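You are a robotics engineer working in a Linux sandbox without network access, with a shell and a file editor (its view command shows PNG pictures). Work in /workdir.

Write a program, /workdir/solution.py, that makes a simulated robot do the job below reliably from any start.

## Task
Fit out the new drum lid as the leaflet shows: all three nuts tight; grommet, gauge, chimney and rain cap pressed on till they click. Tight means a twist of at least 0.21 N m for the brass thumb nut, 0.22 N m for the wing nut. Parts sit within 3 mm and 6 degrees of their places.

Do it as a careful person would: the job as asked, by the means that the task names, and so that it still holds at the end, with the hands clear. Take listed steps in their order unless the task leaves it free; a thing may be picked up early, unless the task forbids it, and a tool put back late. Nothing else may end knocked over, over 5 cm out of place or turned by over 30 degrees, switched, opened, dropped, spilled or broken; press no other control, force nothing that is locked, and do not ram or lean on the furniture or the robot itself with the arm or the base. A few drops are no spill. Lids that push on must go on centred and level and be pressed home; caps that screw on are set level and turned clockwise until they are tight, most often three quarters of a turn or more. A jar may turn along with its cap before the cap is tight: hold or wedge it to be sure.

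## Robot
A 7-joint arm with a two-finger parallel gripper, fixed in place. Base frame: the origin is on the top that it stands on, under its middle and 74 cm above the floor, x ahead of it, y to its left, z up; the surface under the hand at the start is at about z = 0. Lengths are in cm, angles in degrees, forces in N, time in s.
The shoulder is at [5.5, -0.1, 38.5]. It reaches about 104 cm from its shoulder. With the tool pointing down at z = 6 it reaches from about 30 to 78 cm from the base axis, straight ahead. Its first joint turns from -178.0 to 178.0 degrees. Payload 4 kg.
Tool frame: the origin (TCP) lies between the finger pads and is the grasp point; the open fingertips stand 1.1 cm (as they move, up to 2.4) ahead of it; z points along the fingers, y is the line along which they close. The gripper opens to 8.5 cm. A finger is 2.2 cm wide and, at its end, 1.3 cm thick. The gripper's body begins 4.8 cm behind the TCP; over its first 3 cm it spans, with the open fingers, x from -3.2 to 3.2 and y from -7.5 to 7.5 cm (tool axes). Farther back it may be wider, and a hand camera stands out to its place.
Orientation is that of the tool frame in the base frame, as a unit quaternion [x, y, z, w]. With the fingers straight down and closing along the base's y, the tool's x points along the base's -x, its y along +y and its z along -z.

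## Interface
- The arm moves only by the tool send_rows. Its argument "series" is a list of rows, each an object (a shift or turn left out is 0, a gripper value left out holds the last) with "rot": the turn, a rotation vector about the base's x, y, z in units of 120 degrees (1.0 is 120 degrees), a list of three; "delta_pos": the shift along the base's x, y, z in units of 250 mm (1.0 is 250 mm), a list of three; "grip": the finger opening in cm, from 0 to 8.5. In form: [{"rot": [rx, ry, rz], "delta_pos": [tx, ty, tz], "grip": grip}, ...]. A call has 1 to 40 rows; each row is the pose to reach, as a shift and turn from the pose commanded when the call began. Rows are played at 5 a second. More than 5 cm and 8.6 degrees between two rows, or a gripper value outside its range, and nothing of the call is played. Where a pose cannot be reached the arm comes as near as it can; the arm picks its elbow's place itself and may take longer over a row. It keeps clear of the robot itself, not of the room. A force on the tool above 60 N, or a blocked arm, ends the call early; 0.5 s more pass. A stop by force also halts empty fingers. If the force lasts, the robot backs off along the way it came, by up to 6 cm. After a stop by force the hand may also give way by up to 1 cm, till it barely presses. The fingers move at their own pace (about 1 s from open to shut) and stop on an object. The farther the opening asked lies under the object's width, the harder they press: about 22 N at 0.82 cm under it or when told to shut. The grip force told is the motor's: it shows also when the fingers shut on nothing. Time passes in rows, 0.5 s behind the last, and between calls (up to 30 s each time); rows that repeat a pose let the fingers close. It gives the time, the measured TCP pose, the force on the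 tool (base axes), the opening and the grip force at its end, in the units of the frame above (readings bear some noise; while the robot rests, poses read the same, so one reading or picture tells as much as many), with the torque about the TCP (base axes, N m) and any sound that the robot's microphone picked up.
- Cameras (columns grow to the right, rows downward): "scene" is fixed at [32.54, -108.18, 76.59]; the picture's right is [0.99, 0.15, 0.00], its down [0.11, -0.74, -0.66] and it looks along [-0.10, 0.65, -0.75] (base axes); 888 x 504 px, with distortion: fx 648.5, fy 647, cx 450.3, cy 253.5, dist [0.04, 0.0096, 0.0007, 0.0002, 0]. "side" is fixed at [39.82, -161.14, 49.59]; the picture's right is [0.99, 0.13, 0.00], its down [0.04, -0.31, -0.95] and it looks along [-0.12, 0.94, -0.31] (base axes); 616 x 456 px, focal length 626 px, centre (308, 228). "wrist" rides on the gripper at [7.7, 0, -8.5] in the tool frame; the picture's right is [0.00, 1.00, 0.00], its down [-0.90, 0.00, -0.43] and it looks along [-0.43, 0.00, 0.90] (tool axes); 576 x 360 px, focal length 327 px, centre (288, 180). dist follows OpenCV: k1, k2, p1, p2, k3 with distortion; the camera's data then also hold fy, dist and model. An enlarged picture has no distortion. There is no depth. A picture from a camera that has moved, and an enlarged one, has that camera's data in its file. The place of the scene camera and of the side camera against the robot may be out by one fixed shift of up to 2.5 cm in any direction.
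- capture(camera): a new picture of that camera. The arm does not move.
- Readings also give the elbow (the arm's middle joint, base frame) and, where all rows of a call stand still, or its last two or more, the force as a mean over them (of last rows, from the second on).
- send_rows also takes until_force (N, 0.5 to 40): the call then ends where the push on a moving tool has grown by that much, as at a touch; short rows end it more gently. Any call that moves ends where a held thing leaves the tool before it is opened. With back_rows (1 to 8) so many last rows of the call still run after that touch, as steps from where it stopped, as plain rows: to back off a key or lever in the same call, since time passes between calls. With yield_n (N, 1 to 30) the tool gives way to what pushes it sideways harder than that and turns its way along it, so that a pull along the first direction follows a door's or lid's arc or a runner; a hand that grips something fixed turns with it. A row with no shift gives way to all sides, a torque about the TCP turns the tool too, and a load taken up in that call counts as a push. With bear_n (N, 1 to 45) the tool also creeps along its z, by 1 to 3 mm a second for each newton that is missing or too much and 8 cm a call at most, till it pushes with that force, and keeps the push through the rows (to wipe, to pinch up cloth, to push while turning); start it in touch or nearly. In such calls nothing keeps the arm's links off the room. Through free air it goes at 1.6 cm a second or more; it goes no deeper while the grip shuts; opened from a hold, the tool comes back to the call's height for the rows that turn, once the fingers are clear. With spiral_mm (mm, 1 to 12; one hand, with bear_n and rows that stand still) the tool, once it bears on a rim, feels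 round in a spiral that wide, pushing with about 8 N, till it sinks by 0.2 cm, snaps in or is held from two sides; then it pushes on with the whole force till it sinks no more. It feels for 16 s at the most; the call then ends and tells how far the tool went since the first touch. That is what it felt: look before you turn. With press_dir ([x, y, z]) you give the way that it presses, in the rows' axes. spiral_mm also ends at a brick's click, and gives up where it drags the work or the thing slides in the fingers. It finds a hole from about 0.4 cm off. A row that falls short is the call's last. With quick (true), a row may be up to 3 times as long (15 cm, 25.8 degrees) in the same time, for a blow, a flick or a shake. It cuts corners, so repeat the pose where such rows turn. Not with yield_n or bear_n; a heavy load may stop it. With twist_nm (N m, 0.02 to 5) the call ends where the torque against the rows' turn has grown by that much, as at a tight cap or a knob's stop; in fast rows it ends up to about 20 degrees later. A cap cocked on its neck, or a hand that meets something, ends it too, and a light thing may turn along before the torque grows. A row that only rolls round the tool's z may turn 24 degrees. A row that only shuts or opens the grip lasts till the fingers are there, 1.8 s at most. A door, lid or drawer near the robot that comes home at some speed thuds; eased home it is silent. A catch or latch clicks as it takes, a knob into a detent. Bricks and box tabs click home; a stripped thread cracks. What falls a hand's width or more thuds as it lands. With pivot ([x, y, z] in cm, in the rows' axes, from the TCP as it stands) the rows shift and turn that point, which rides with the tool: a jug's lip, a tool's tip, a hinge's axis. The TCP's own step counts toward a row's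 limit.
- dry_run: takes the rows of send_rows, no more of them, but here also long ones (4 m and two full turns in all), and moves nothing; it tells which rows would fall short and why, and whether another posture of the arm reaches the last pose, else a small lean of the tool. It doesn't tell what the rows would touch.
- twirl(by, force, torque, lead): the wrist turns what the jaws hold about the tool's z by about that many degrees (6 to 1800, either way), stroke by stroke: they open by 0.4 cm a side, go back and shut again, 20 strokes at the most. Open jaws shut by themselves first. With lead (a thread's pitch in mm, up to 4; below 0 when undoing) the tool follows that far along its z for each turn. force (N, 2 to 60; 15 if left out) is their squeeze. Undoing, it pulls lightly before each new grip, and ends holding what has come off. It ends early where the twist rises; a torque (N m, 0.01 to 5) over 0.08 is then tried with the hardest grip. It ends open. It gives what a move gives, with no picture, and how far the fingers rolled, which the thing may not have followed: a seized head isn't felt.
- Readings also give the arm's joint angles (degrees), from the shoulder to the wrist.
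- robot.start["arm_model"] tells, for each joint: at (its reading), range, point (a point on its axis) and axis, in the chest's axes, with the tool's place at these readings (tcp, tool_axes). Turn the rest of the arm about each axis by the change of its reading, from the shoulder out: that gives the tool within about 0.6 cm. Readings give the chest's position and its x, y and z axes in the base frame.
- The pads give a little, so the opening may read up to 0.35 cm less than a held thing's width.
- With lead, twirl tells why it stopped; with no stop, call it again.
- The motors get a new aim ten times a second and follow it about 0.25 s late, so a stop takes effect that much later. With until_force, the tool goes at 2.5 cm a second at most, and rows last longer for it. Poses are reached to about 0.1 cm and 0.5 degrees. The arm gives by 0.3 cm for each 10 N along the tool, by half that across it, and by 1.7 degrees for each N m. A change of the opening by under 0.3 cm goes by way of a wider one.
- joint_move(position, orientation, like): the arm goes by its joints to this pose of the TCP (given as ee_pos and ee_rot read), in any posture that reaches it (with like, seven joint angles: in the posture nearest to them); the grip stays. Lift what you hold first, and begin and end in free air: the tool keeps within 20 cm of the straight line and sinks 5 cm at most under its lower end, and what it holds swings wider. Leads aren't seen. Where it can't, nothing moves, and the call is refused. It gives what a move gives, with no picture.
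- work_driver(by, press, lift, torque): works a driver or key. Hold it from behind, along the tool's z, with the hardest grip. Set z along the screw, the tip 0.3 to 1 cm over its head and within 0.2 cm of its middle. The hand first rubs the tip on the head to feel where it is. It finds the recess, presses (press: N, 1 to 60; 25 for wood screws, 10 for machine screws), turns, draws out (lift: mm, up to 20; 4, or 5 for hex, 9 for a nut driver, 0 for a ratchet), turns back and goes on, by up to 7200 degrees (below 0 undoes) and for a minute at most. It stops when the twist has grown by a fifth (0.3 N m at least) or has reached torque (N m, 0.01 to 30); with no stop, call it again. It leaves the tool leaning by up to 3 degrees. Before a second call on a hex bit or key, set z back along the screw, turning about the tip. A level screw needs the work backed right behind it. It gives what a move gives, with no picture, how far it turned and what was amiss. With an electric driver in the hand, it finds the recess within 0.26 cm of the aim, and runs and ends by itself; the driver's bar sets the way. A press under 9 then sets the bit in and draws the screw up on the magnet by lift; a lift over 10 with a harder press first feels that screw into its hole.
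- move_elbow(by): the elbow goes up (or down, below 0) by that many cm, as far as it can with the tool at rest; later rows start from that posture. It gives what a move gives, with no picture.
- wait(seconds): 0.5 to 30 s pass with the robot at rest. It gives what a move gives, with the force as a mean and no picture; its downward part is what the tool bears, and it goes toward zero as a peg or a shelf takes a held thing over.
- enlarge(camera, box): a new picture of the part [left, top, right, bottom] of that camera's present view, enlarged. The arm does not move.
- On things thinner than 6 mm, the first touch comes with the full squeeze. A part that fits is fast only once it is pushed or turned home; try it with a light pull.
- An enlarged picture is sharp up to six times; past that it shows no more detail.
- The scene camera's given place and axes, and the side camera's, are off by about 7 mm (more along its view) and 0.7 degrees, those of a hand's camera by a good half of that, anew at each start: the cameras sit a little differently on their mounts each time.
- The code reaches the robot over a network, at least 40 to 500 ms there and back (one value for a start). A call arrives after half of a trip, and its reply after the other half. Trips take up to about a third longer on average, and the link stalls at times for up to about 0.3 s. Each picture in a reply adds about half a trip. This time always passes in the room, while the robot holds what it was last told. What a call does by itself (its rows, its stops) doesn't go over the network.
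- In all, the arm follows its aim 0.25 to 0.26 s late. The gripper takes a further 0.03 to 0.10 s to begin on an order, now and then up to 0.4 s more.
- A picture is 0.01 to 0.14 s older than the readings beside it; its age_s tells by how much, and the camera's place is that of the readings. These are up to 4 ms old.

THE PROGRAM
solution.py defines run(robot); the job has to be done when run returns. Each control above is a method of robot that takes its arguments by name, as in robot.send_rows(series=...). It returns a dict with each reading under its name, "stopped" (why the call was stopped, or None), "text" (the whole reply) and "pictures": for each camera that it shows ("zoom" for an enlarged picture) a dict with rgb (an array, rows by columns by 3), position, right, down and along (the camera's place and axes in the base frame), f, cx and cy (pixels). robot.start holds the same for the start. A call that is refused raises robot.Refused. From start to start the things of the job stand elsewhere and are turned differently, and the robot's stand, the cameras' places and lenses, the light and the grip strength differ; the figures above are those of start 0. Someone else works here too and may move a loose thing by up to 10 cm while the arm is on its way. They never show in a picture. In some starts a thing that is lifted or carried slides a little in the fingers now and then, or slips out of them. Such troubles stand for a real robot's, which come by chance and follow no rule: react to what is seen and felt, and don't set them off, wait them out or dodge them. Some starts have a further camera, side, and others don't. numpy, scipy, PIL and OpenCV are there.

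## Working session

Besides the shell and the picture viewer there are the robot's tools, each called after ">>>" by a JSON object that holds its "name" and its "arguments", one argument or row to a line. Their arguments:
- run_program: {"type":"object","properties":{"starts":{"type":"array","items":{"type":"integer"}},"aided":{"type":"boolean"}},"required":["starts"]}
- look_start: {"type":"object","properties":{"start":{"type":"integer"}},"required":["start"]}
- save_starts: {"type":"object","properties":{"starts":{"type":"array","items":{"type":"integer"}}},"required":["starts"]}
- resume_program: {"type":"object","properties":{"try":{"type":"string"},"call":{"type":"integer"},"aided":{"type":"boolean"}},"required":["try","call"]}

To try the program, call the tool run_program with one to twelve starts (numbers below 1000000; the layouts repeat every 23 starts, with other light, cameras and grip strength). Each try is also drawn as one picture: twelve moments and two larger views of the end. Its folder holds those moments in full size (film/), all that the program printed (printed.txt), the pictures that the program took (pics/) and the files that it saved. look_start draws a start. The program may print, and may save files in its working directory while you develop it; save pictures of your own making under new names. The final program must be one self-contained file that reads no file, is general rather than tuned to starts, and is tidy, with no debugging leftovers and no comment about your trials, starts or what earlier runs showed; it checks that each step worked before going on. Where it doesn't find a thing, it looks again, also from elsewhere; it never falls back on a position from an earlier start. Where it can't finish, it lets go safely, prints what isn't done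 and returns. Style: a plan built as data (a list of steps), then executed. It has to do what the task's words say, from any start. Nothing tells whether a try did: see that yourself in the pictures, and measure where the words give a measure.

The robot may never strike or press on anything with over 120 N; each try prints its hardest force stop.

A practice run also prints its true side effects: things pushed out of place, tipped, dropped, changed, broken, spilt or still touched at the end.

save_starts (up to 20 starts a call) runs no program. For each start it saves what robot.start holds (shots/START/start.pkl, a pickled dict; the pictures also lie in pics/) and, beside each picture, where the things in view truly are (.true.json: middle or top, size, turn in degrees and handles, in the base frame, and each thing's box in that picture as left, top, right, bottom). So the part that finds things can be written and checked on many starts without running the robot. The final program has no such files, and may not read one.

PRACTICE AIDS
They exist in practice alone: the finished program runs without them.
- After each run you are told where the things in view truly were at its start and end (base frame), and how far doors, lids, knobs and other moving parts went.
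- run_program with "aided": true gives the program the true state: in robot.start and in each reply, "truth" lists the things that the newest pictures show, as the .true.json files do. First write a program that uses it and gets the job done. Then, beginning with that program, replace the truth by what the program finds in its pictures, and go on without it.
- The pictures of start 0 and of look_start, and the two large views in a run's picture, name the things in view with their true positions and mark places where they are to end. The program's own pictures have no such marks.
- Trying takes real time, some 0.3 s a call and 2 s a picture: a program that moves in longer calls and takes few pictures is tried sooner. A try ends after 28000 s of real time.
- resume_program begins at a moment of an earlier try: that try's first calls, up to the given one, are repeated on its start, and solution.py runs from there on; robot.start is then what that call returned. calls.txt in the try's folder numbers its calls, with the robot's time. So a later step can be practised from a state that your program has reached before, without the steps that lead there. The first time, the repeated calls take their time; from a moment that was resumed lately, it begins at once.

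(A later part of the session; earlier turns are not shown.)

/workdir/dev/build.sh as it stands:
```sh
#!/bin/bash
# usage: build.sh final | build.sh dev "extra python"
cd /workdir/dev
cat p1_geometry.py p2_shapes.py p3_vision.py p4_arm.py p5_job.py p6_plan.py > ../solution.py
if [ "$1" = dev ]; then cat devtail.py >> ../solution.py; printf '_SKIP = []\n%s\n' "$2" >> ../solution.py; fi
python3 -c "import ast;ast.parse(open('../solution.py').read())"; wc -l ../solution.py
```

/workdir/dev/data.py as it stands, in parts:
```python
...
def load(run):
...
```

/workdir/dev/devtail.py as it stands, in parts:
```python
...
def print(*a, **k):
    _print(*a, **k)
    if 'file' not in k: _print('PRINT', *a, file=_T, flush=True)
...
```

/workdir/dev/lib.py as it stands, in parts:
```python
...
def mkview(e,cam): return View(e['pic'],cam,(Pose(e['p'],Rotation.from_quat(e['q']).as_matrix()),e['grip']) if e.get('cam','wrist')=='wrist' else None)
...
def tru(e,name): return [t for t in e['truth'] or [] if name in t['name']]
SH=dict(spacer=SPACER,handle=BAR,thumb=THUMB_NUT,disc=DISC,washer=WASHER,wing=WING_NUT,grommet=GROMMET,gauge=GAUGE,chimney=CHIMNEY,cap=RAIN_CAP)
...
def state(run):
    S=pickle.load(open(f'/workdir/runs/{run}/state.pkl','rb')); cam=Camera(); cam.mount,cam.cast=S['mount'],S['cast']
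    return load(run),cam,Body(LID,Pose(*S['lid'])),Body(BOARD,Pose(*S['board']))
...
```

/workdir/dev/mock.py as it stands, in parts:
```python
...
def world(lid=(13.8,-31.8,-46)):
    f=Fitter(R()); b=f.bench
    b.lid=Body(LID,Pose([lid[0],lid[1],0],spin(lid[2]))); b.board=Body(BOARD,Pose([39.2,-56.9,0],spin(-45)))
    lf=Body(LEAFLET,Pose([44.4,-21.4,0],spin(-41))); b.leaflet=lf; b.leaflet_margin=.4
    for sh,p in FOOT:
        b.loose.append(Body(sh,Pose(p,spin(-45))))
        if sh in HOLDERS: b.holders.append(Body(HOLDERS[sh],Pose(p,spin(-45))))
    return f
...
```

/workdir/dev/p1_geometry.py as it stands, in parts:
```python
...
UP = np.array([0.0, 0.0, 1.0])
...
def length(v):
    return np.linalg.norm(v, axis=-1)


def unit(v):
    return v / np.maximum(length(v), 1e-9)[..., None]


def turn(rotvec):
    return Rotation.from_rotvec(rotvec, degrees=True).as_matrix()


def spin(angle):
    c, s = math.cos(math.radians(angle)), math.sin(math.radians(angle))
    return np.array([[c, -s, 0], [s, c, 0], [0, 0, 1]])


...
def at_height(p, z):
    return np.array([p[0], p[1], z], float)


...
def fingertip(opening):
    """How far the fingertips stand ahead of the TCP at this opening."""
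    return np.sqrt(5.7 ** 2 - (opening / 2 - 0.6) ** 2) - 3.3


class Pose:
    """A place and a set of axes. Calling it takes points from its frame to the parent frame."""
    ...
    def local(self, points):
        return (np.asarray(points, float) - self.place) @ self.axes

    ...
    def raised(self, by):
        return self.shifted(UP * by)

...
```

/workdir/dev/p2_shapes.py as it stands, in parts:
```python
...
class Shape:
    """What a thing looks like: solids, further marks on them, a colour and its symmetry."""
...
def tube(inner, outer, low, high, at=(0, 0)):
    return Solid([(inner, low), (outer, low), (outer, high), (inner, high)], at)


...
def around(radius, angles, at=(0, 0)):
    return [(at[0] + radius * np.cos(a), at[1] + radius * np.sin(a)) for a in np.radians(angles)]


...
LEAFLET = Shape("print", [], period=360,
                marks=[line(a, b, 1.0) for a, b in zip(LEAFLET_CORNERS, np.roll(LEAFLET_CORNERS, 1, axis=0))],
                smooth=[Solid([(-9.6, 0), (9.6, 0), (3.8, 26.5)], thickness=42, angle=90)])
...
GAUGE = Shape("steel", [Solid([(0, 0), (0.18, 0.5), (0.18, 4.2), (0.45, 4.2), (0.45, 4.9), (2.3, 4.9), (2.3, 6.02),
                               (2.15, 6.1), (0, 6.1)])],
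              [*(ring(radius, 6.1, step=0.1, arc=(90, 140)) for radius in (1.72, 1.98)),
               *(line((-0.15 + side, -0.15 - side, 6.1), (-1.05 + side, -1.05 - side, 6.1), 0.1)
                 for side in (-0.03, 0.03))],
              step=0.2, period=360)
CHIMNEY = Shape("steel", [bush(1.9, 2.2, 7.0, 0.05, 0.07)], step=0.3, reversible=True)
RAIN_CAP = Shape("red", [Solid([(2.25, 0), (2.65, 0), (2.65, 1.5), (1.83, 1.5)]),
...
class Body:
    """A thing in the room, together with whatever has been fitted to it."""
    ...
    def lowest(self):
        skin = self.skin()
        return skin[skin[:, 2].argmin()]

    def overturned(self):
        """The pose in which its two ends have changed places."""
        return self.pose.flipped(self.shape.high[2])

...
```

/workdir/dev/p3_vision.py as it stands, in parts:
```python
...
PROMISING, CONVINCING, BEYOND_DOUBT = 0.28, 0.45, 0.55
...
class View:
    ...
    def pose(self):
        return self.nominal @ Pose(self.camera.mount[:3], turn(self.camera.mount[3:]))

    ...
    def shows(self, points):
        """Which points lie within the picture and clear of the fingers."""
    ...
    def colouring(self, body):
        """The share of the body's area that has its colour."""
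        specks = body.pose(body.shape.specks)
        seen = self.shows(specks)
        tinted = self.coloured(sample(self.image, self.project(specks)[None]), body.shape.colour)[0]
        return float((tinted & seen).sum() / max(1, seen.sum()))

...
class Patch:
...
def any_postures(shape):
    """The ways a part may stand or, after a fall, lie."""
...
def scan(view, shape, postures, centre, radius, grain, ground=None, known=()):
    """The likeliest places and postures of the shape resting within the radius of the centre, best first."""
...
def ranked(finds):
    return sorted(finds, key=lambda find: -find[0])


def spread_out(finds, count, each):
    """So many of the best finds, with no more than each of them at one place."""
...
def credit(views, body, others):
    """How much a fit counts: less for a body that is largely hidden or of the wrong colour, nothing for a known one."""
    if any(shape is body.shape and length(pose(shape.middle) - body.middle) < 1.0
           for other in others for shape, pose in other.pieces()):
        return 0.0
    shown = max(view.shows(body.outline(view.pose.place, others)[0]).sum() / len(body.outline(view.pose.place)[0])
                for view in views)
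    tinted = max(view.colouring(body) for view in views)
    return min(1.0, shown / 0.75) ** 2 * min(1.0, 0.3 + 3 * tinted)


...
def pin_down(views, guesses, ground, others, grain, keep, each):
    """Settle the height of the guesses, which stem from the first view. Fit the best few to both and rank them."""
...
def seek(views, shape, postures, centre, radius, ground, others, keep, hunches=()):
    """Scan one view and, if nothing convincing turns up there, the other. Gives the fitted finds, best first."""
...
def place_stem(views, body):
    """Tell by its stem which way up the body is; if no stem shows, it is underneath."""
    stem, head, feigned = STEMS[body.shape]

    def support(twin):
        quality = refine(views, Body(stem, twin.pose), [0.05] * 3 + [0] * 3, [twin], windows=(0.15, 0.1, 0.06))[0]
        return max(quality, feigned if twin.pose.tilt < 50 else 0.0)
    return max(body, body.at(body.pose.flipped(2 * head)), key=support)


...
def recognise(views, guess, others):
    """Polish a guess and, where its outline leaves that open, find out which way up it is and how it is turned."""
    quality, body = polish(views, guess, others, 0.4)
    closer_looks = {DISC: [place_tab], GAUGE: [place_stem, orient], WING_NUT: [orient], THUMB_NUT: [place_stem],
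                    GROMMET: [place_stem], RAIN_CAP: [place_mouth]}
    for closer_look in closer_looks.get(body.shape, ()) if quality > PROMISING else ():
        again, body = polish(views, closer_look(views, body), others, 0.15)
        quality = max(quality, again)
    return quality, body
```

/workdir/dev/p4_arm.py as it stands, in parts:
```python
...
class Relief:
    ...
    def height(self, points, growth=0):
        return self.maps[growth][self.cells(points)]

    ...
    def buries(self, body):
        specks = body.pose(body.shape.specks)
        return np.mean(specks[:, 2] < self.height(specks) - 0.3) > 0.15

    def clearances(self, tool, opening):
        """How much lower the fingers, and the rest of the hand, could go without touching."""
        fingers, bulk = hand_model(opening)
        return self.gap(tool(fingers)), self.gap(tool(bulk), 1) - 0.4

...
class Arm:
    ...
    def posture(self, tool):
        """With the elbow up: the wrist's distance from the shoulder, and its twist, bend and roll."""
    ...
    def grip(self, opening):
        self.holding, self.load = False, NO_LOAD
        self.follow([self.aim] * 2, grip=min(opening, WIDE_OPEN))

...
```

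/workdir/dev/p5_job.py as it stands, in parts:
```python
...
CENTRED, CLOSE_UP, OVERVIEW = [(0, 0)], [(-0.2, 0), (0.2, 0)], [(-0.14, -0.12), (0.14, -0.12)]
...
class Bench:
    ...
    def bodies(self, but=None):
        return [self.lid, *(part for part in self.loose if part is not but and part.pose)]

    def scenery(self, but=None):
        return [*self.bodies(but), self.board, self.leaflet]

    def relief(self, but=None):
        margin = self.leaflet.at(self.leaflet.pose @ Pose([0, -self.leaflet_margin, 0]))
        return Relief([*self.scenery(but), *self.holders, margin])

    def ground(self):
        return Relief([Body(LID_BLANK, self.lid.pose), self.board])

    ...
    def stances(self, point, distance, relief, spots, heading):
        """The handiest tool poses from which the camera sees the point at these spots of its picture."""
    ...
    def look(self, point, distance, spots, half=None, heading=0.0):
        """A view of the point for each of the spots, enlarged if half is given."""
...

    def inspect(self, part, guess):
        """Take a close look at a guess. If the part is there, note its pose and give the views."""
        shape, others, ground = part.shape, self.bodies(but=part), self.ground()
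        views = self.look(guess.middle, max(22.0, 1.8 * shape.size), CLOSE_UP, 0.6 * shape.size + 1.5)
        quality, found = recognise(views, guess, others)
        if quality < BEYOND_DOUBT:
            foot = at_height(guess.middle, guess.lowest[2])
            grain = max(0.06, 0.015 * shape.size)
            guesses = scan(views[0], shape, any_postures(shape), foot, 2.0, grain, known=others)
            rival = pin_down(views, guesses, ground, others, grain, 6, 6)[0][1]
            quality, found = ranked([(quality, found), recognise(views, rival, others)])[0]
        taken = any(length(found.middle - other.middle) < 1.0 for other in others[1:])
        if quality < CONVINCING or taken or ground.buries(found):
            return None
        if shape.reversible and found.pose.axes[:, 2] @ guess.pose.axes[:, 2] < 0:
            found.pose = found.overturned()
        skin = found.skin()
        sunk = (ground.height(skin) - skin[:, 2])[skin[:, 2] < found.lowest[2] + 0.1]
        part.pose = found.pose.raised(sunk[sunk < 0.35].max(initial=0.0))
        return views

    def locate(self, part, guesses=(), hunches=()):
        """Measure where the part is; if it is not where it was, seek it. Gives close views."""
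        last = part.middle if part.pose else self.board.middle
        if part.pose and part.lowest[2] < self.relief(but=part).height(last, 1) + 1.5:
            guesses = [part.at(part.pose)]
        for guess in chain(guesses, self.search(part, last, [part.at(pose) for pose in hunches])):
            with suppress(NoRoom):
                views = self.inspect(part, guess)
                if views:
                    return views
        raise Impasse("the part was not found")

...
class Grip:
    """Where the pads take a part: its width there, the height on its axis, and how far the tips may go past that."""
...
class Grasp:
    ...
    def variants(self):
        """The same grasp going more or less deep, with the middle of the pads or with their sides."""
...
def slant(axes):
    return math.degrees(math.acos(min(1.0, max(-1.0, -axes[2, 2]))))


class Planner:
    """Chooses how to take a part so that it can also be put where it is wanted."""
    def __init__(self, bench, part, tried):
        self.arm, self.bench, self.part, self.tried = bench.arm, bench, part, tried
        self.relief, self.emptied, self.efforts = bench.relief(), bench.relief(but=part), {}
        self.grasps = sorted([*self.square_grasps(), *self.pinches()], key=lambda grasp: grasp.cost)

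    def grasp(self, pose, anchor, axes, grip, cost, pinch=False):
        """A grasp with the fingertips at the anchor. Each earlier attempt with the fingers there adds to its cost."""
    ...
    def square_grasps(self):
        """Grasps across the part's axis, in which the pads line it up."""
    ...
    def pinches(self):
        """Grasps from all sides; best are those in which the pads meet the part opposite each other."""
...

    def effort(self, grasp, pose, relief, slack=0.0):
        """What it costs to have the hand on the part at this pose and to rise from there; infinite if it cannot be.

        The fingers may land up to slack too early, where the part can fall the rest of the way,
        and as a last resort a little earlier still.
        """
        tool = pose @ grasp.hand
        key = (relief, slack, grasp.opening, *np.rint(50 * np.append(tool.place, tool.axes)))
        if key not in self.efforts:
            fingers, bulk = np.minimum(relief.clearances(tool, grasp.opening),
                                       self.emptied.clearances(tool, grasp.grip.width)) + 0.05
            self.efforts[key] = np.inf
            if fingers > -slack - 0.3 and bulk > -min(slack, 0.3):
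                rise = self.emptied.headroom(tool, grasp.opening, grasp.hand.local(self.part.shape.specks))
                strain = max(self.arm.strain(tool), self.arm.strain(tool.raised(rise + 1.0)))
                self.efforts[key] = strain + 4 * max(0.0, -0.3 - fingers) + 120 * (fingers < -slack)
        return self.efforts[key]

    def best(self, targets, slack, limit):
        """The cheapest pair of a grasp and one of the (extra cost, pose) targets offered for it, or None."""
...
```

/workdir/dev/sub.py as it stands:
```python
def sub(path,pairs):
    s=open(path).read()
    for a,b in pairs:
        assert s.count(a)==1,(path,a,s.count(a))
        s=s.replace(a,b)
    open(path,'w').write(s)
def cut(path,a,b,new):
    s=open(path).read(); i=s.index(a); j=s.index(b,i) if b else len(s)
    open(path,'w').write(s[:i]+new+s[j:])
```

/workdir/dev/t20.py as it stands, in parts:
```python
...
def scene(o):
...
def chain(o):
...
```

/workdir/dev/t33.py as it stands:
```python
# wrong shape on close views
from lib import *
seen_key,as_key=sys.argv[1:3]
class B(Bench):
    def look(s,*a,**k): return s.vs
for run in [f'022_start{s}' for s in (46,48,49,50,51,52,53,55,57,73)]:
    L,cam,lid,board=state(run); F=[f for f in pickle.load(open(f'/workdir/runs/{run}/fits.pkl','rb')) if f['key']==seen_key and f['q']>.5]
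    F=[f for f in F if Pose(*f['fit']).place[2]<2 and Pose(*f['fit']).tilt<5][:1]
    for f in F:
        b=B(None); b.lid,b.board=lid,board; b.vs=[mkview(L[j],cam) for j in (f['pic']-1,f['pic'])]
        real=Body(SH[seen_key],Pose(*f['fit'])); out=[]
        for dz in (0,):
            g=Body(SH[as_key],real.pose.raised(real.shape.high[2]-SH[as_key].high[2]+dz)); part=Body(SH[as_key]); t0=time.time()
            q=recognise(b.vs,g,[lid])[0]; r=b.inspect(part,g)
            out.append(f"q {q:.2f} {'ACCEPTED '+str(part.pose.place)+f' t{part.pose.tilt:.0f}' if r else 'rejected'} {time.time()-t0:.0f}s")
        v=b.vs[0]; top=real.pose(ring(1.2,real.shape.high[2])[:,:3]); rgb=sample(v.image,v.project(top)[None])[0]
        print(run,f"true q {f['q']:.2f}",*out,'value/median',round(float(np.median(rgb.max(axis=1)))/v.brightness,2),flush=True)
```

View /tmp/a.png

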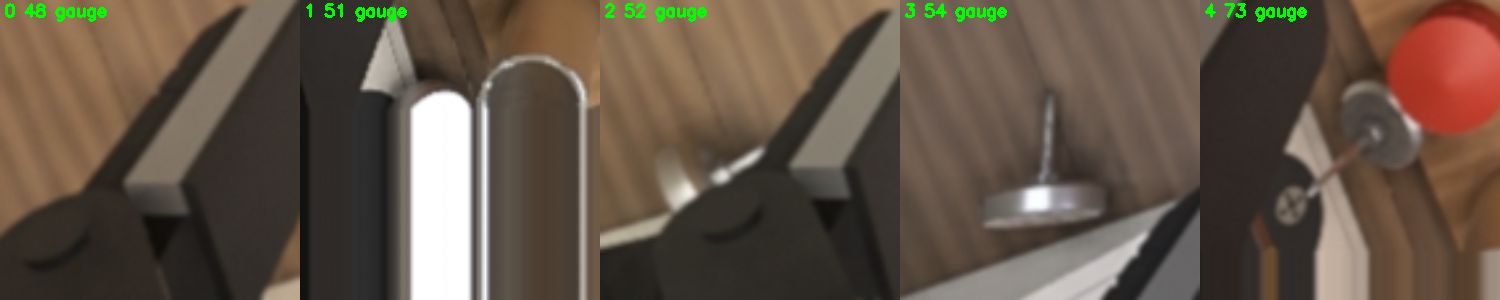

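```bash
cd /workdir/dev; export OMP_NUM_THREADS=1; cat > t36.py <<'EOF'
# replay the search pairs in which the lost gauge is well in view
from mock import *
for s in sys.argv[1:]:
    run=f'022_start{s}'; L,cam,lid,board=state(run); f=world(); b=f.bench; b.lid,b.board=lid,board
    lf=[t for e in L for t in tru(e,'leaflet')][0]; b.leaflet=Body(LEAFLET,Pose(at_height(lf['centre'],0),spin(lf['yaw'])))
    b.loose=b.loose[-2:]
    I=[i for i,e in enumerate(L) if e['tag']=='gauge']; T=[t for i in I for t in tru(L[i],'gauge')][-1]; c=np.array(T['centre']); n=0
    for i in I[:-1]:
        if L[i]['cam']!='wrist' or 'zoom' in L[i]['file'] or 'zoom' in L[i+1]['file'] or L[i+1]['n']-L[i]['n']>3: continue
        vs=[mkview(L[j],cam) for j in (i,i+1)]
        if length(vs[0].pose.axes-vs[1].pose.axes).max()>.05: continue
        ray=vs[0].pose.axes@[0,-.12,1]; eye=(vs[0].pose.place+vs[1].pose.place)/2; centre=eye-ray*eye[2]/ray[2]
        if not any(length(np.array(t['centre'])-c)<1 for j in (i,i+1) for t in tru(L[j],'gauge')) or abs(centre-c)[:2].max()>17: continue
        t0=time.time(); finds=seek(vs,GAUGE,any_postures(GAUGE),centre,17,b.ground(),b.scenery(),6)
        print(s,i,'centre',centre.round(0),'true',c,T.get('tilt'),'shows',[bool(v.shows(c)) for v in vs],*[f'{q:.2f}/e{length(x.middle-c):.1f}/t{x.pose.tilt:.0f}' for q,x in spread_out(finds,3,1)],f'{time.time()-t0:.0f}s',flush=True)
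EOF
(timeout 560 python3 t36.py 48 52 > /tmp/s1.txt 2>&1 &); timeout 560 python3 t36.py 54 51 73 > /tmp/s2.txt 2>&1; cat /tmp/s1.txt /tmp/s2.txt
```

```text
54 178 centre [ 55. -45.   0.] true [ 65.3 -41.3   1.3] 66 shows [True, True] 0.53/e4.9/t113 0.43/e0.1/t66 0.26/e14.8/t115 30s
51 135 centre [ 27. -33.   0.] true [ 43.1 -36.3   3.7] 133 shows [True, True] 0.42/e29.5/t6 0.27/e22.3/t92 0.00/e21.9/t97 63s
51 149 centre [ 27. -45.   0.] true [ 43.1 -36.3   3.7] 133 shows [True, True] 0.39/e27.4/t18 0.39/e26.7/t102 0.26/e27.1/t90 67s
73 194 centre [ 43. -46.   0.] true [ 47.7 -42.    3.7] 158 shows [True, True] 0.33/e8.9/t0 0.33/e0.7/t140 86s
73 200 centre [ 39. -56.   0.] true [ 47.7 -42.    3.7] 158 shows [True, True] 0.36/e0.7/t141 0.29/e10.3/t22 0.18/e21.3/t114 65s
```

```bash
cd /workdir/dev; export OMP_NUM_THREADS=1; mkdir -p bak/023a; cp p[1-6]*.py bak/023a; python3 - <<'EOF'
from sub import *
sub('p2_shapes.py',[
("""CHIMNEY = Shape(""","""DIAL = Shape("print", [tube(0, 1.4, 6.0, 6.1)])
CHIMNEY = Shape(""")])
sub('p3_vision.py',[
("""    tinted = max(view.colouring(body) for view in views)
""","""    face = Body(DIAL, body.pose) if body.shape is GAUGE and body.pose.tilt < 30 else body
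    tinted = max(view.colouring(face) for view in views)
"""),
])
cut('p5_job.py',"    def inspect(self, part, guess):","    def locate(self",'''    def examine(self, guess, others, heading):
        """Fit a guess to close views, trying other postures if in doubt. Gives the quality, the body and the views."""
        shape, ground = guess.shape, self.ground()
        views = self.look(guess.middle, max(22.0, 1.8 * shape.size), CLOSE_UP, 0.6 * shape.size + 1.5, heading)
        quality, found = recognise(views, guess, others)
        if quality < BEYOND_DOUBT:
            foot = at_height(guess.middle, guess.lowest[2])
            grain = max(0.06, 0.015 * shape.size)
            guesses = scan(views[0], shape, any_postures(shape), foot, 2.0, grain, known=others)
            rival = pin_down(views, guesses, ground, others, grain, 6, 6)[0][1]
            quality, found = ranked([(quality, found), recognise(views, rival, others)])[0]
        if shape.reversible and found.pose.axes[:, 2] @ guess.pose.axes[:, 2] < 0:
            found.pose = found.overturned()
        taken = any(length(found.middle - other.middle) < 1.0 for other in others[1:])
        return 0.0 if taken or ground.buries(found) else quality, found, views

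    def inspect(self, part, guess):
        """Look closely at a guess, if need be from more sides. If it is the part, note its pose and give the views."""
        for heading in (0, 70, -70):
            quality, guess, views = self.examine(guess, self.bodies(but=part), heading)
            if quality > CONVINCING:
                skin = guess.skin()
                sunk = (self.ground().height(skin) - skin[:, 2])[skin[:, 2] < guess.lowest[2] + 0.1]
                part.pose = guess.pose.raised(sunk[sunk < 0.35].max(initial=0.0))
                return views
            if quality < CONVINCING - 0.1:
                break
        return None

''')
sub('p5_job.py',[
("sorted([*self.square_grasps(), *self.pinches()], key=lambda grasp: grasp.cost)",
 "sorted(chain(self.square_grasps(), self.pinches(), self.rim_pinches()),\n                             key=lambda grasp: grasp.cost)"),
("""    def effort(self, grasp""",'''    def rim_pinches(self):
        """A gauge that lies on its side can also be taken by the top of its rim, like a coin."""
        pose = self.part.pose
        if self.part.shape is GAUGE and 55 < pose.tilt < 125:
            inwards = -unit(at_height(pose.axes[2], 0))
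            for across, lean in product((UP, -UP), range(-48, 49, 8)):
                along = turn(UP * lean) @ inwards
                axes = np.column_stack([np.cross(across, along), across, along])
                yield self.grasp(pose, UP * 5.5 - 1.5 * inwards, axes, Grip(1.2, 0.0, 0.5, 12.0), 0.0, True)

    def effort(self, grasp'''),
])
EOF
cat > t37.py <<'EOF'
from t20 import *
for run,name,key in (('022_start49','gauge','gauge'),):
    L,cam,lid,board=state(run); F=[x for x in pickle.load(open(f'/workdir/runs/{run}/fits.pkl','rb')) if x['tag']==name and x['q']>.45][-1]
    lf=[t for e in L for t in tru(e,'leaflet')][0]
    o=dict(step=name,lid=(lid.pose.place,lid.pose.axes),board=(board.pose.place,board.pose.axes),leaflet=lf,place=F['fit'][0],axes=F['fit'][1])
    t0=time.time(); print(run,name,F['fit'][0],Pose(*F['fit']).tilt,chain(o),f'{time.time()-t0:.0f}s')
for s in (48,52,54):
    run=f'022_start{s}'; L,cam,lid,board=state(run); lf=[t for e in L for t in tru(e,'leaflet')][0]
    o=dict(step='gauge',lid=(lid.pose.place,lid.pose.axes),board=(board.pose.place,board.pose.axes),leaflet=lf,place=F['fit'][0],axes=F['fit'][1])
    f,part,step=scene(o); b=f.bench; part.pose=None; middle=(b.lid.middle+b.board.middle)/2
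    out=b.leaflet.pose.local([at_height(p,0) for p in around(28,range(0,360,45),middle)]); out[:,1]=np.minimum(out[:,1],-10); r=[]
    for p in b.leaflet.pose(out):
        try: st=b.stances(p,40,b.relief(),OVERVIEW,0); r.append(f'{p[:2].round(0)} z{st[0].place[2]:.0f}')
        except NoRoom: r.append(f'{p[:2].round(0)} NOROOM')
    print(s,*r,sep=' | ')
EOF
(timeout 500 python3 t33.py chimney gauge > /tmp/s2.txt 2>&1 &); python3 t37.py; sleep 45; cat /tmp/s2.txt
```

```text
022_start49 gauge [ 48.28 -36.92  -0.14] 65.14314540371285 (False, ['NONE']) 5s
48 | [ 54. -46.] z30 | [ 40. -33.] z30 | [ 26. -19.] z30 | [  7. -26.] z30 | [ -1. -46.] z30 | [  7. -66.] z30 | [ 27. -74.] z30 | [ 47. -66.] z30
52 | [ 54. -46.] z30 | [ 40. -31.] z30 | [ 27. -17.] z30 | [  7. -25.] z30 | [ -1. -45.] z30 | [  7. -65.] z30 | [ 27. -73.] z30 | [ 46. -65.] z30
54 | [ 55. -45.] z30 | [ 42. -31.] z30 | [ 27. -17.] z30 | [  7. -25.] z30 | [ -1. -45.] z30 | [  7. -65.] z30 | [ 27. -73.] z30 | [ 47. -65.] z30
022_start48 true q 0.55 q 0.09 rejected 7s value/median 0.59
022_start49 true q 0.70 q 0.19 rejected 7s value/median 0.59
022_start50 true q 0.76 q 0.18 rejected 8s value/median 0.62
022_start51 true q 0.70 q 0.11 rejected 6s value/median 0.58
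022_start53 true q 0.76 q 0.12 rejected 6s value/median 0.62
```

```bash
cd /workdir/dev; export OMP_NUM_THREADS=1; cat > t35b.py <<'EOF'
from t20 import *
run,name='022_start49','gauge'
L,cam,lid,board=state(run); F=[x for x in pickle.load(open(f'/workdir/runs/{run}/fits.pkl','rb')) if x['tag']==name and x['q']>.45][-1]
lf=[t for e in L for t in tru(e,'leaflet')][0]
o=dict(step=name,lid=(lid.pose.place,lid.pose.axes),board=(board.pose.place,board.pose.axes),leaflet=lf,place=F['fit'][0],axes=F['fit'][1])
f,part,step=scene(o); pl=Planner(f.bench,part,[])
for a in pl.rim_pinches():
    g=a.variants()[0]; t=g.pose@g.hand
    print(round(slant(t.axes)),round(a.cost,1),np.array(pl.relief.clearances(t,g.opening)),np.array(pl.emptied.clearances(t,g.grip.width)),np.array(f.arm.posture(t)).round(0),t(UP*fingertip(1.2)))
EOF
python3 t35b.py; grep -n "FAILED gauge" -B12 /workdir/runs/022_start48/trace.txt | cut -c1-150 | head -5; awk '/^===== gauge/{f=1} /^===== chimney/{f=0} f' /workdir/runs/022_start48/trace.txt | grep -v '^ *[0-9]* send' | grep -v scan | cut -c1-150 | head -40
```

```text
53 15.5 [ -3.85 -26.  ] [ -3.04 -26.  ] [68. 47. 82. 14.] [ 49.98 -41.11   3.4 ]
46 15.1 [ -2.85 -24.32] [ -2.23 -24.32] [64. 48. 69. 10.] [ 50.03 -41.1    3.35]
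40 14.6 [ -2.   -22.66] [ -1.28 -22.66] [60. 49. 57.  8.] [ 50.09 -41.09   3.32]
34 14.3 [ -1.86 -21.06] [ -0.21 -21.06] [57. 52. 45.  5.] [ 50.15 -41.08   3.29]
29 14.0 [ -1.7  -19.26] [  0.55 -19.26] [53. 56. 34.  3.] [ 50.21 -41.06   3.26]
26 13.7 [ -1.49 -16.41] [  1.24 -16.41] [50. 63. 22. -1.] [ 50.28 -41.03   3.25]
25 14.6 [ -1.47 -13.16] [  1.28 -13.16] [ 48.  79.  11. -14.] [ 50.34 -41.     3.25]
26 inf [ -1.57 -10.25] [  1.43 -10.25] [ 46. 163.   5. -92.] [ 50.4  -40.97   3.25]
29 inf [-1.69 -6.63] [ 1.22 -6.63] [  45.  136.   13. -148.] [ 50.46 -40.93   3.26]
34 inf [-1.86 -3.03] [ 1.37 -3.03] [  45.  120.   22. -158.] [ 50.51 -40.89   3.29]
40 inf [-1.92 -2.13] [ 1.52 -2.13] [  46.  110.   32. -162.] [ 50.56 -40.85   3.32]
46 inf [-2.09 -3.49] [ 1.67 -3.49] [  47.  102.   41. -165.] [ 50.6  -40.81   3.35]
53 inf [-2.15 -4.37] [ 1.82 -4.37] [  50.   95.   50. -167.] [ 50.64 -40.77   3.4 ]
53 inf [ -3.85 -20.62] [ -3.04 -20.62] [  68.   47.   82. -166.] [ 49.98 -41.11   3.4 ]
46 inf [ -2.85 -19.07] [ -2.23 -19.07] [  64.   48.   69. -170.] [ 50.03 -41.1    3.35]
40 inf [ -2.   -16.74] [ -1.28 -16.74] [  60.   49.   57. -172.] [ 50.09 -41.09   3.32]
34 inf [ -1.86 -13.41] [ -0.21 -13.41] [  57.   52.   45. -175.] [ 50.15 -41.08   3.29]
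29 inf [ -1.7 -10.3] [  0.55 -10.3 ] [  53.   56.   34. -177.] [ 50.21 -41.06   3.26]
26 inf [-1.49 -8.11] [ 1.24 -8.11] [ 50.  63.  22. 179.] [ 50.28 -41.03   3.25]
25 inf [-1.47 -6.22] [ 1.28 -6.22] [ 48.  79.  11. 166.] [ 50.34 -41.     3.25]
26 inf [-1.57 -4.08] [ 1.43 -4.08] [ 46. 163.   5.  88.] [ 50.4  -40.97   3.25]
29 inf [-1.69 -2.25] [ 1.22 -2.25] [ 45. 136.  13.  32.] [ 50.46 -40.93   3.26]
34 inf [-1.86 -1.04] [ 1.37 -1.04] [ 45. 120.  22.  22.] [ 50.51 -40.89   3.29]
40 16.0 [-1.92 -2.46] [ 1.52 -2.46] [ 46. 110.  32.  18.] [ 50.56 -40.85   3.32]
46 16.1 [-2.09 -3.67] [ 1.67 -3.67] [ 47. 102.  41.  15.] [ 50.6  -40.81   3.35]
53 16.3 [-2.15 -5.09] [ 1.82 -5.09] [50. 95. 50. 13.] [ 50.64 -40.77   3.4 ]
1072-recognise gauge q 0.04 [ 29.93 -86.14   1.73] tilt 88.7 yaw 74.5 | true-est [28.05 46.47 -0.5 ] tilt 66 yaw -55.0 [0.1s]
1073-scan 103 postures [2.1s]
1074-pin_down gauge 0.11 [ 31.9 -82.4   1.8] t0; 0.11 [ 32.  -82.9   2. ] t19; 0.10 [ 31.7 -81.2   1.6] t89; | true-est [27.13 45.55 -0.45] tilt 66 ya
1075-recognise gauge q 0.11 [ 31.83 -82.35  -1.21] tilt 0.0 yaw -167.3 | true-est [27.17 45.55 -0.54] tilt 66 yaw -55.0 [0.2s]
1076-    732 send 11 t 1842.2 [33.46, -67.59, 30.8] F [0.14, 0.45, 0.34] [0.0, -0.02, 0.02] g 8.53 0.0 [-80, 52, -29, 52, 25, 60, -7]  
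===== gauge t 1450.6 call 653
    655 picture 138 zoom
    657 picture 139 zoom
recognise gauge q 0.67 [ 53.65 -55.07   1.36] tilt 0.0 yaw -45.2 | true-est [ 0.05 -0.13  0.09] tilt 0 yaw -45.0 [1.0s]
best square lean 8 slants 8/8 w 4.60 hand [-0.17 -0.1   6.93] cost 0.53 pick [69.44  5.28 61.67 37.87] place [35.34 37.91 10.08 87.78] target [ 24.17 
    659 picture 140 zoom
refine gauge [0.1, 0.1, 0.1] q 0.61 moved [ 0.   -0.03  0.03] [0. 0. 0.] [ 53.65 -55.1    1.39] tilt 0.0 yaw -45.2 | true-est [ 0.05 -0.1   0.06] tilt
refine gauge [0.2, 0.2, 0.2] q 0.59 moved [ 0.01 -0.02  0.04] [0.   0.   0.41] [ 53.66 -55.09   1.4 ] tilt 0.0 yaw -44.8 | true-est [ 0.04 -0.11  0.05
DROP at [ 53.49 -55.01  14.57]
PRINT gauge: dropped on purpose; trying again
    668 picture 141 wrist
    670 picture 142 wrist
pin_down gauge 0.15 [ 50.4 -60.3   2.1] t92; 0.13 [ 48.  -62.8   3.2] t92; 0.13 [ 54.1 -65.3   1.9] t90; | true-est [ 8.56 23.52 -0.79] tilt 66 yaw -5
pin_down gauge 0.48 [ 55.9 -39.9   3.3] t116; 0.29 [ 55.3 -40.8   2.7] t91; 0.14 [ 50.7 -60.1   3.3] t92; | true-est [ 3.07  3.11 -2.  ] tilt 66 yaw -
    672 picture 143 zoom
    674 picture 144 zoom
recognise gauge q 0.28 [ 53.95 -41.96   4.56] tilt 113.4 yaw -129.2 | true-est [ 3.1   3.15 -2.05] tilt 66 yaw -55.0 [0.1s]
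pin_down gauge 0.28 [ 55.9 -40.    3.3] t112; 0.28 [ 55.8 -39.8   3.3] t115; 0.28 [ 57.8 -38.6   3.5] t159; | true-est [ 3.07  3.23 -1.99] tilt 66 yaw
recognise gauge q 0.35 [ 53.86 -42.02   4.6 ] tilt 112.5 yaw -135.0 | true-est [ 3.14  3.23 -2.14] tilt 66 yaw -55.0 [1.0s]
    676 picture 145 wrist
    678 picture 146 wrist
pin_down gauge 0.45 [ 55.9 -39.8   3.4] t117; 0.39 [ 55.9 -40.    4.4] t138; 0.37 [ 56.2 -40.    3.3] t117; | true-est [ 3.06  3.01 -2.09] tilt 66 yaw
    680 picture 147 zoom
    682 picture 148 zoom
recognise gauge q 0.28 [ 53.95 -41.92   4.64] tilt 114.1 yaw -145.9 | true-est [ 3.11  3.13 -2.09] tilt 66 yaw -55.0 [0.1s]
pin_down gauge 0.31 [ 55.9 -40.    3.4] t113; 0.28 [ 57.8 -38.6   3.5] t159; 0.27 [ 55.9 -39.8   3.4] t115; | true-est [ 3.09  3.22 -2.09] tilt 66 yaw
recognise gauge q 0.33 [ 53.85 -41.98   4.65] tilt 112.9 yaw -140.1 | true-est [ 3.14  3.21 -2.17] tilt 66 yaw -55.0 [1.2s]
    684 picture 149 wrist
    686 picture 150 wrist
pin_down gauge 0.38 [ 16.3 -26.2   2.7] t12; 0.33 [ 17.5 -25.7   2.8] t19; 0.29 [ 15.7 -26.7   3.2] t17; | true-est [ 42.69 -10.6   -1.42] tilt 66 yaw
pin_down gauge 0.36 [ 16.  -25.3   3.1] t7; 0.32 [ 17.3 -25.5   3.4] t17; 0.31 [ 14.8 -26.4   3. ] t20; | true-est [ 43.05 -11.51  -1.83] tilt 66 yaw 
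    688 picture 151 zoom
    690 picture 152 zoom
recognise gauge q 0.22 [ 16.22 -25.81  -0.49] tilt 0.0 yaw 95.6 | true-est [ 42.78 -10.99  -1.26] tilt 66 yaw -55.0 [0.3s]
pin_down gauge 0.27 [ 15.7 -25.2   2.9] t0; 0.26 [ 15.7 -24.6   3.5] t16; 0.25 [ 16.1 -26.6   2.6] t20; | true-est [ 43.25 -11.63  -1.57] tilt 66 yaw 
recognise gauge q 0.28 [ 15.74 -25.17  -0.18] tilt 0.0 yaw -1.9 | true-est [ 43.26 -11.63  -1.57] tilt 66 yaw -55.0 [0.3s]
    693 picture 153 wrist
    695 picture 154 wrist
pin_down gauge 0.45 [ 15.7 -25.2   2.9] t0; 0.44 [ 15.8 -29.6   6.1] t90; 0.33 [ 15.9 -23.9   4.1] t34; | true-est [ 43.26 -11.61  -1.57] tilt 66 yaw 
pin_down gauge 0.45 [ 15.7 -25.2   2.9] t0; 0.38 [ 15.7 -23.3   4. ] t41; 0.32 [ 16.3 -24.1   4.1] t32; | true-est [ 43.26 -11.61  -1.56] tilt 66 yaw 
```

```bash
cd /workdir/dev; export OMP_NUM_THREADS=1; python3 - <<'EOF'
from sub import *
cut('p5_job.py',"    def rim_pinches(self):","    def effort(self, grasp","")
sub('p5_job.py',[("sorted(chain(self.square_grasps(), self.pinches(), self.rim_pinches()),\n                             key=lambda grasp: grasp.cost)","sorted([*self.square_grasps(), *self.pinches()], key=lambda grasp: grasp.cost)")])
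sub('p3_vision.py',[("if quality > PROMISING else ():","if quality > 0.2 else ():")])
EOF
cat > t38.py <<'EOF'
# replay examine() on recorded close views whose guess lay within 6 cm of the true part, and which the old code got wrong
from lib import *
class B(Bench):
    def look(s,*a,**k): return s.vs
key=sys.argv[1]
for s in sys.argv[2:]:
    run=f'022_start{s}'; L,cam,lid,board=state(run); F=[f for f in pickle.load(open(f'/workdir/runs/{run}/fits.pkl','rb')) if f['key']==key]; seen=set(); n=0
    for f in F:
        T=tru(L[f['pic']],key); g=Body(SH[key],Pose(*f['guess']))
        if not T or f['pic'] in seen: continue
        seen.add(f['pic']); t=T[0]; c=np.array(t['centre']); best=max((x for x in F if x['pic']==f['pic']),key=lambda x:x['q']); old=Body(SH[key],Pose(*best['fit']))
        if length(c-g.middle)>6 or (best['q']>.45 and length(c-old.middle)<.4) or n>2: continue
        n+=1; b=B(None); b.lid,b.board=lid,board; b.vs=[mkview(L[j],cam) for j in (f['pic']-1,f['pic'])]; t0=time.time()
        q,x,_=b.examine(g,[lid],0)
        print(s,f['pic'],'true',c,t.get('tilt'),f"old {best['q']:.2f} t{old.pose.tilt:.0f} | new {q:.2f} t{x.pose.tilt:.0f} e{length(c-x.middle):.1f} {time.time()-t0:.0f}s",flush=True)
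EOF
(timeout 500 python3 t38.py gauge 46 48 49 50 51 52 > /tmp/s1.txt 2>&1 &); timeout 500 python3 t38.py gauge 53 54 55 57 73; sleep 15; cat /tmp/s1.txt
```

```text
54 181 true [ 65.3 -41.3   1.3] 66 old 0.25 t113 | new 0.36 t65 e0.3 9s
54 183 true [ 65.3 -41.3   1.3] 66 old 0.40 t66 | new 0.40 t66 e0.1 9s
73 190 true [ 53.7 -55.2   4.5] 0 old 0.44 t180 | new 0.76 t0 e0.1 10s
73 197 true [ 47.7 -42.    3.7] 158 old 0.40 t163 | new 0.00 t18 e4.8 11s
73 203 true [ 47.7 -42.    3.7] 158 old 0.39 t180 | new 0.00 t19 e4.9 11s
46 131 true [ 53.7 -55.2   4.5] 0 old 0.43 t180 | new 0.70 t0 e0.0 10s
48 144 true [ 59.  -36.8   1.3] 66 old 0.35 t112 | new 0.60 t66 e0.2 1s
48 148 true [ 59.  -36.8   1.3] 66 old 0.33 t113 | new 0.62 t66 e0.1 1s
```

```bash
cd /workdir/dev; export OMP_NUM_THREADS=1; python3 - <<'EOF'
from sub import *
sub('p3_vision.py',[
("""    def support(twin):
        quality""","""    def support(twin):
        if twin.lowest[2] < -1.0:
            return 0.0
        quality"""),
('''"""Tell by its stem which way up the body is; if no stem shows, it is underneath."""''','''"""Tell by its stem which way up the body is; if no stem shows, it is underneath, given the room for it."""'''),
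])
EOF
python3 t38.py gauge 73; python3 -m pyflakes --version 2>/dev/null; ./build.sh dev ""; awk 'length>120{print FILENAME":"FNR": "length}' p[1-6]*.py
```

```text
73 190 true [ 53.7 -55.2   4.5] 0 old 0.44 t180 | new 0.76 t0 e0.1 12s
73 197 true [ 47.7 -42.    3.7] 158 old 0.40 t163 | new 0.40 t163 e0.6 11s
73 203 true [ 47.7 -42.    3.7] 158 old 0.39 t180 | new 0.34 t162 e0.5 9s
1812 ../solution.py
```

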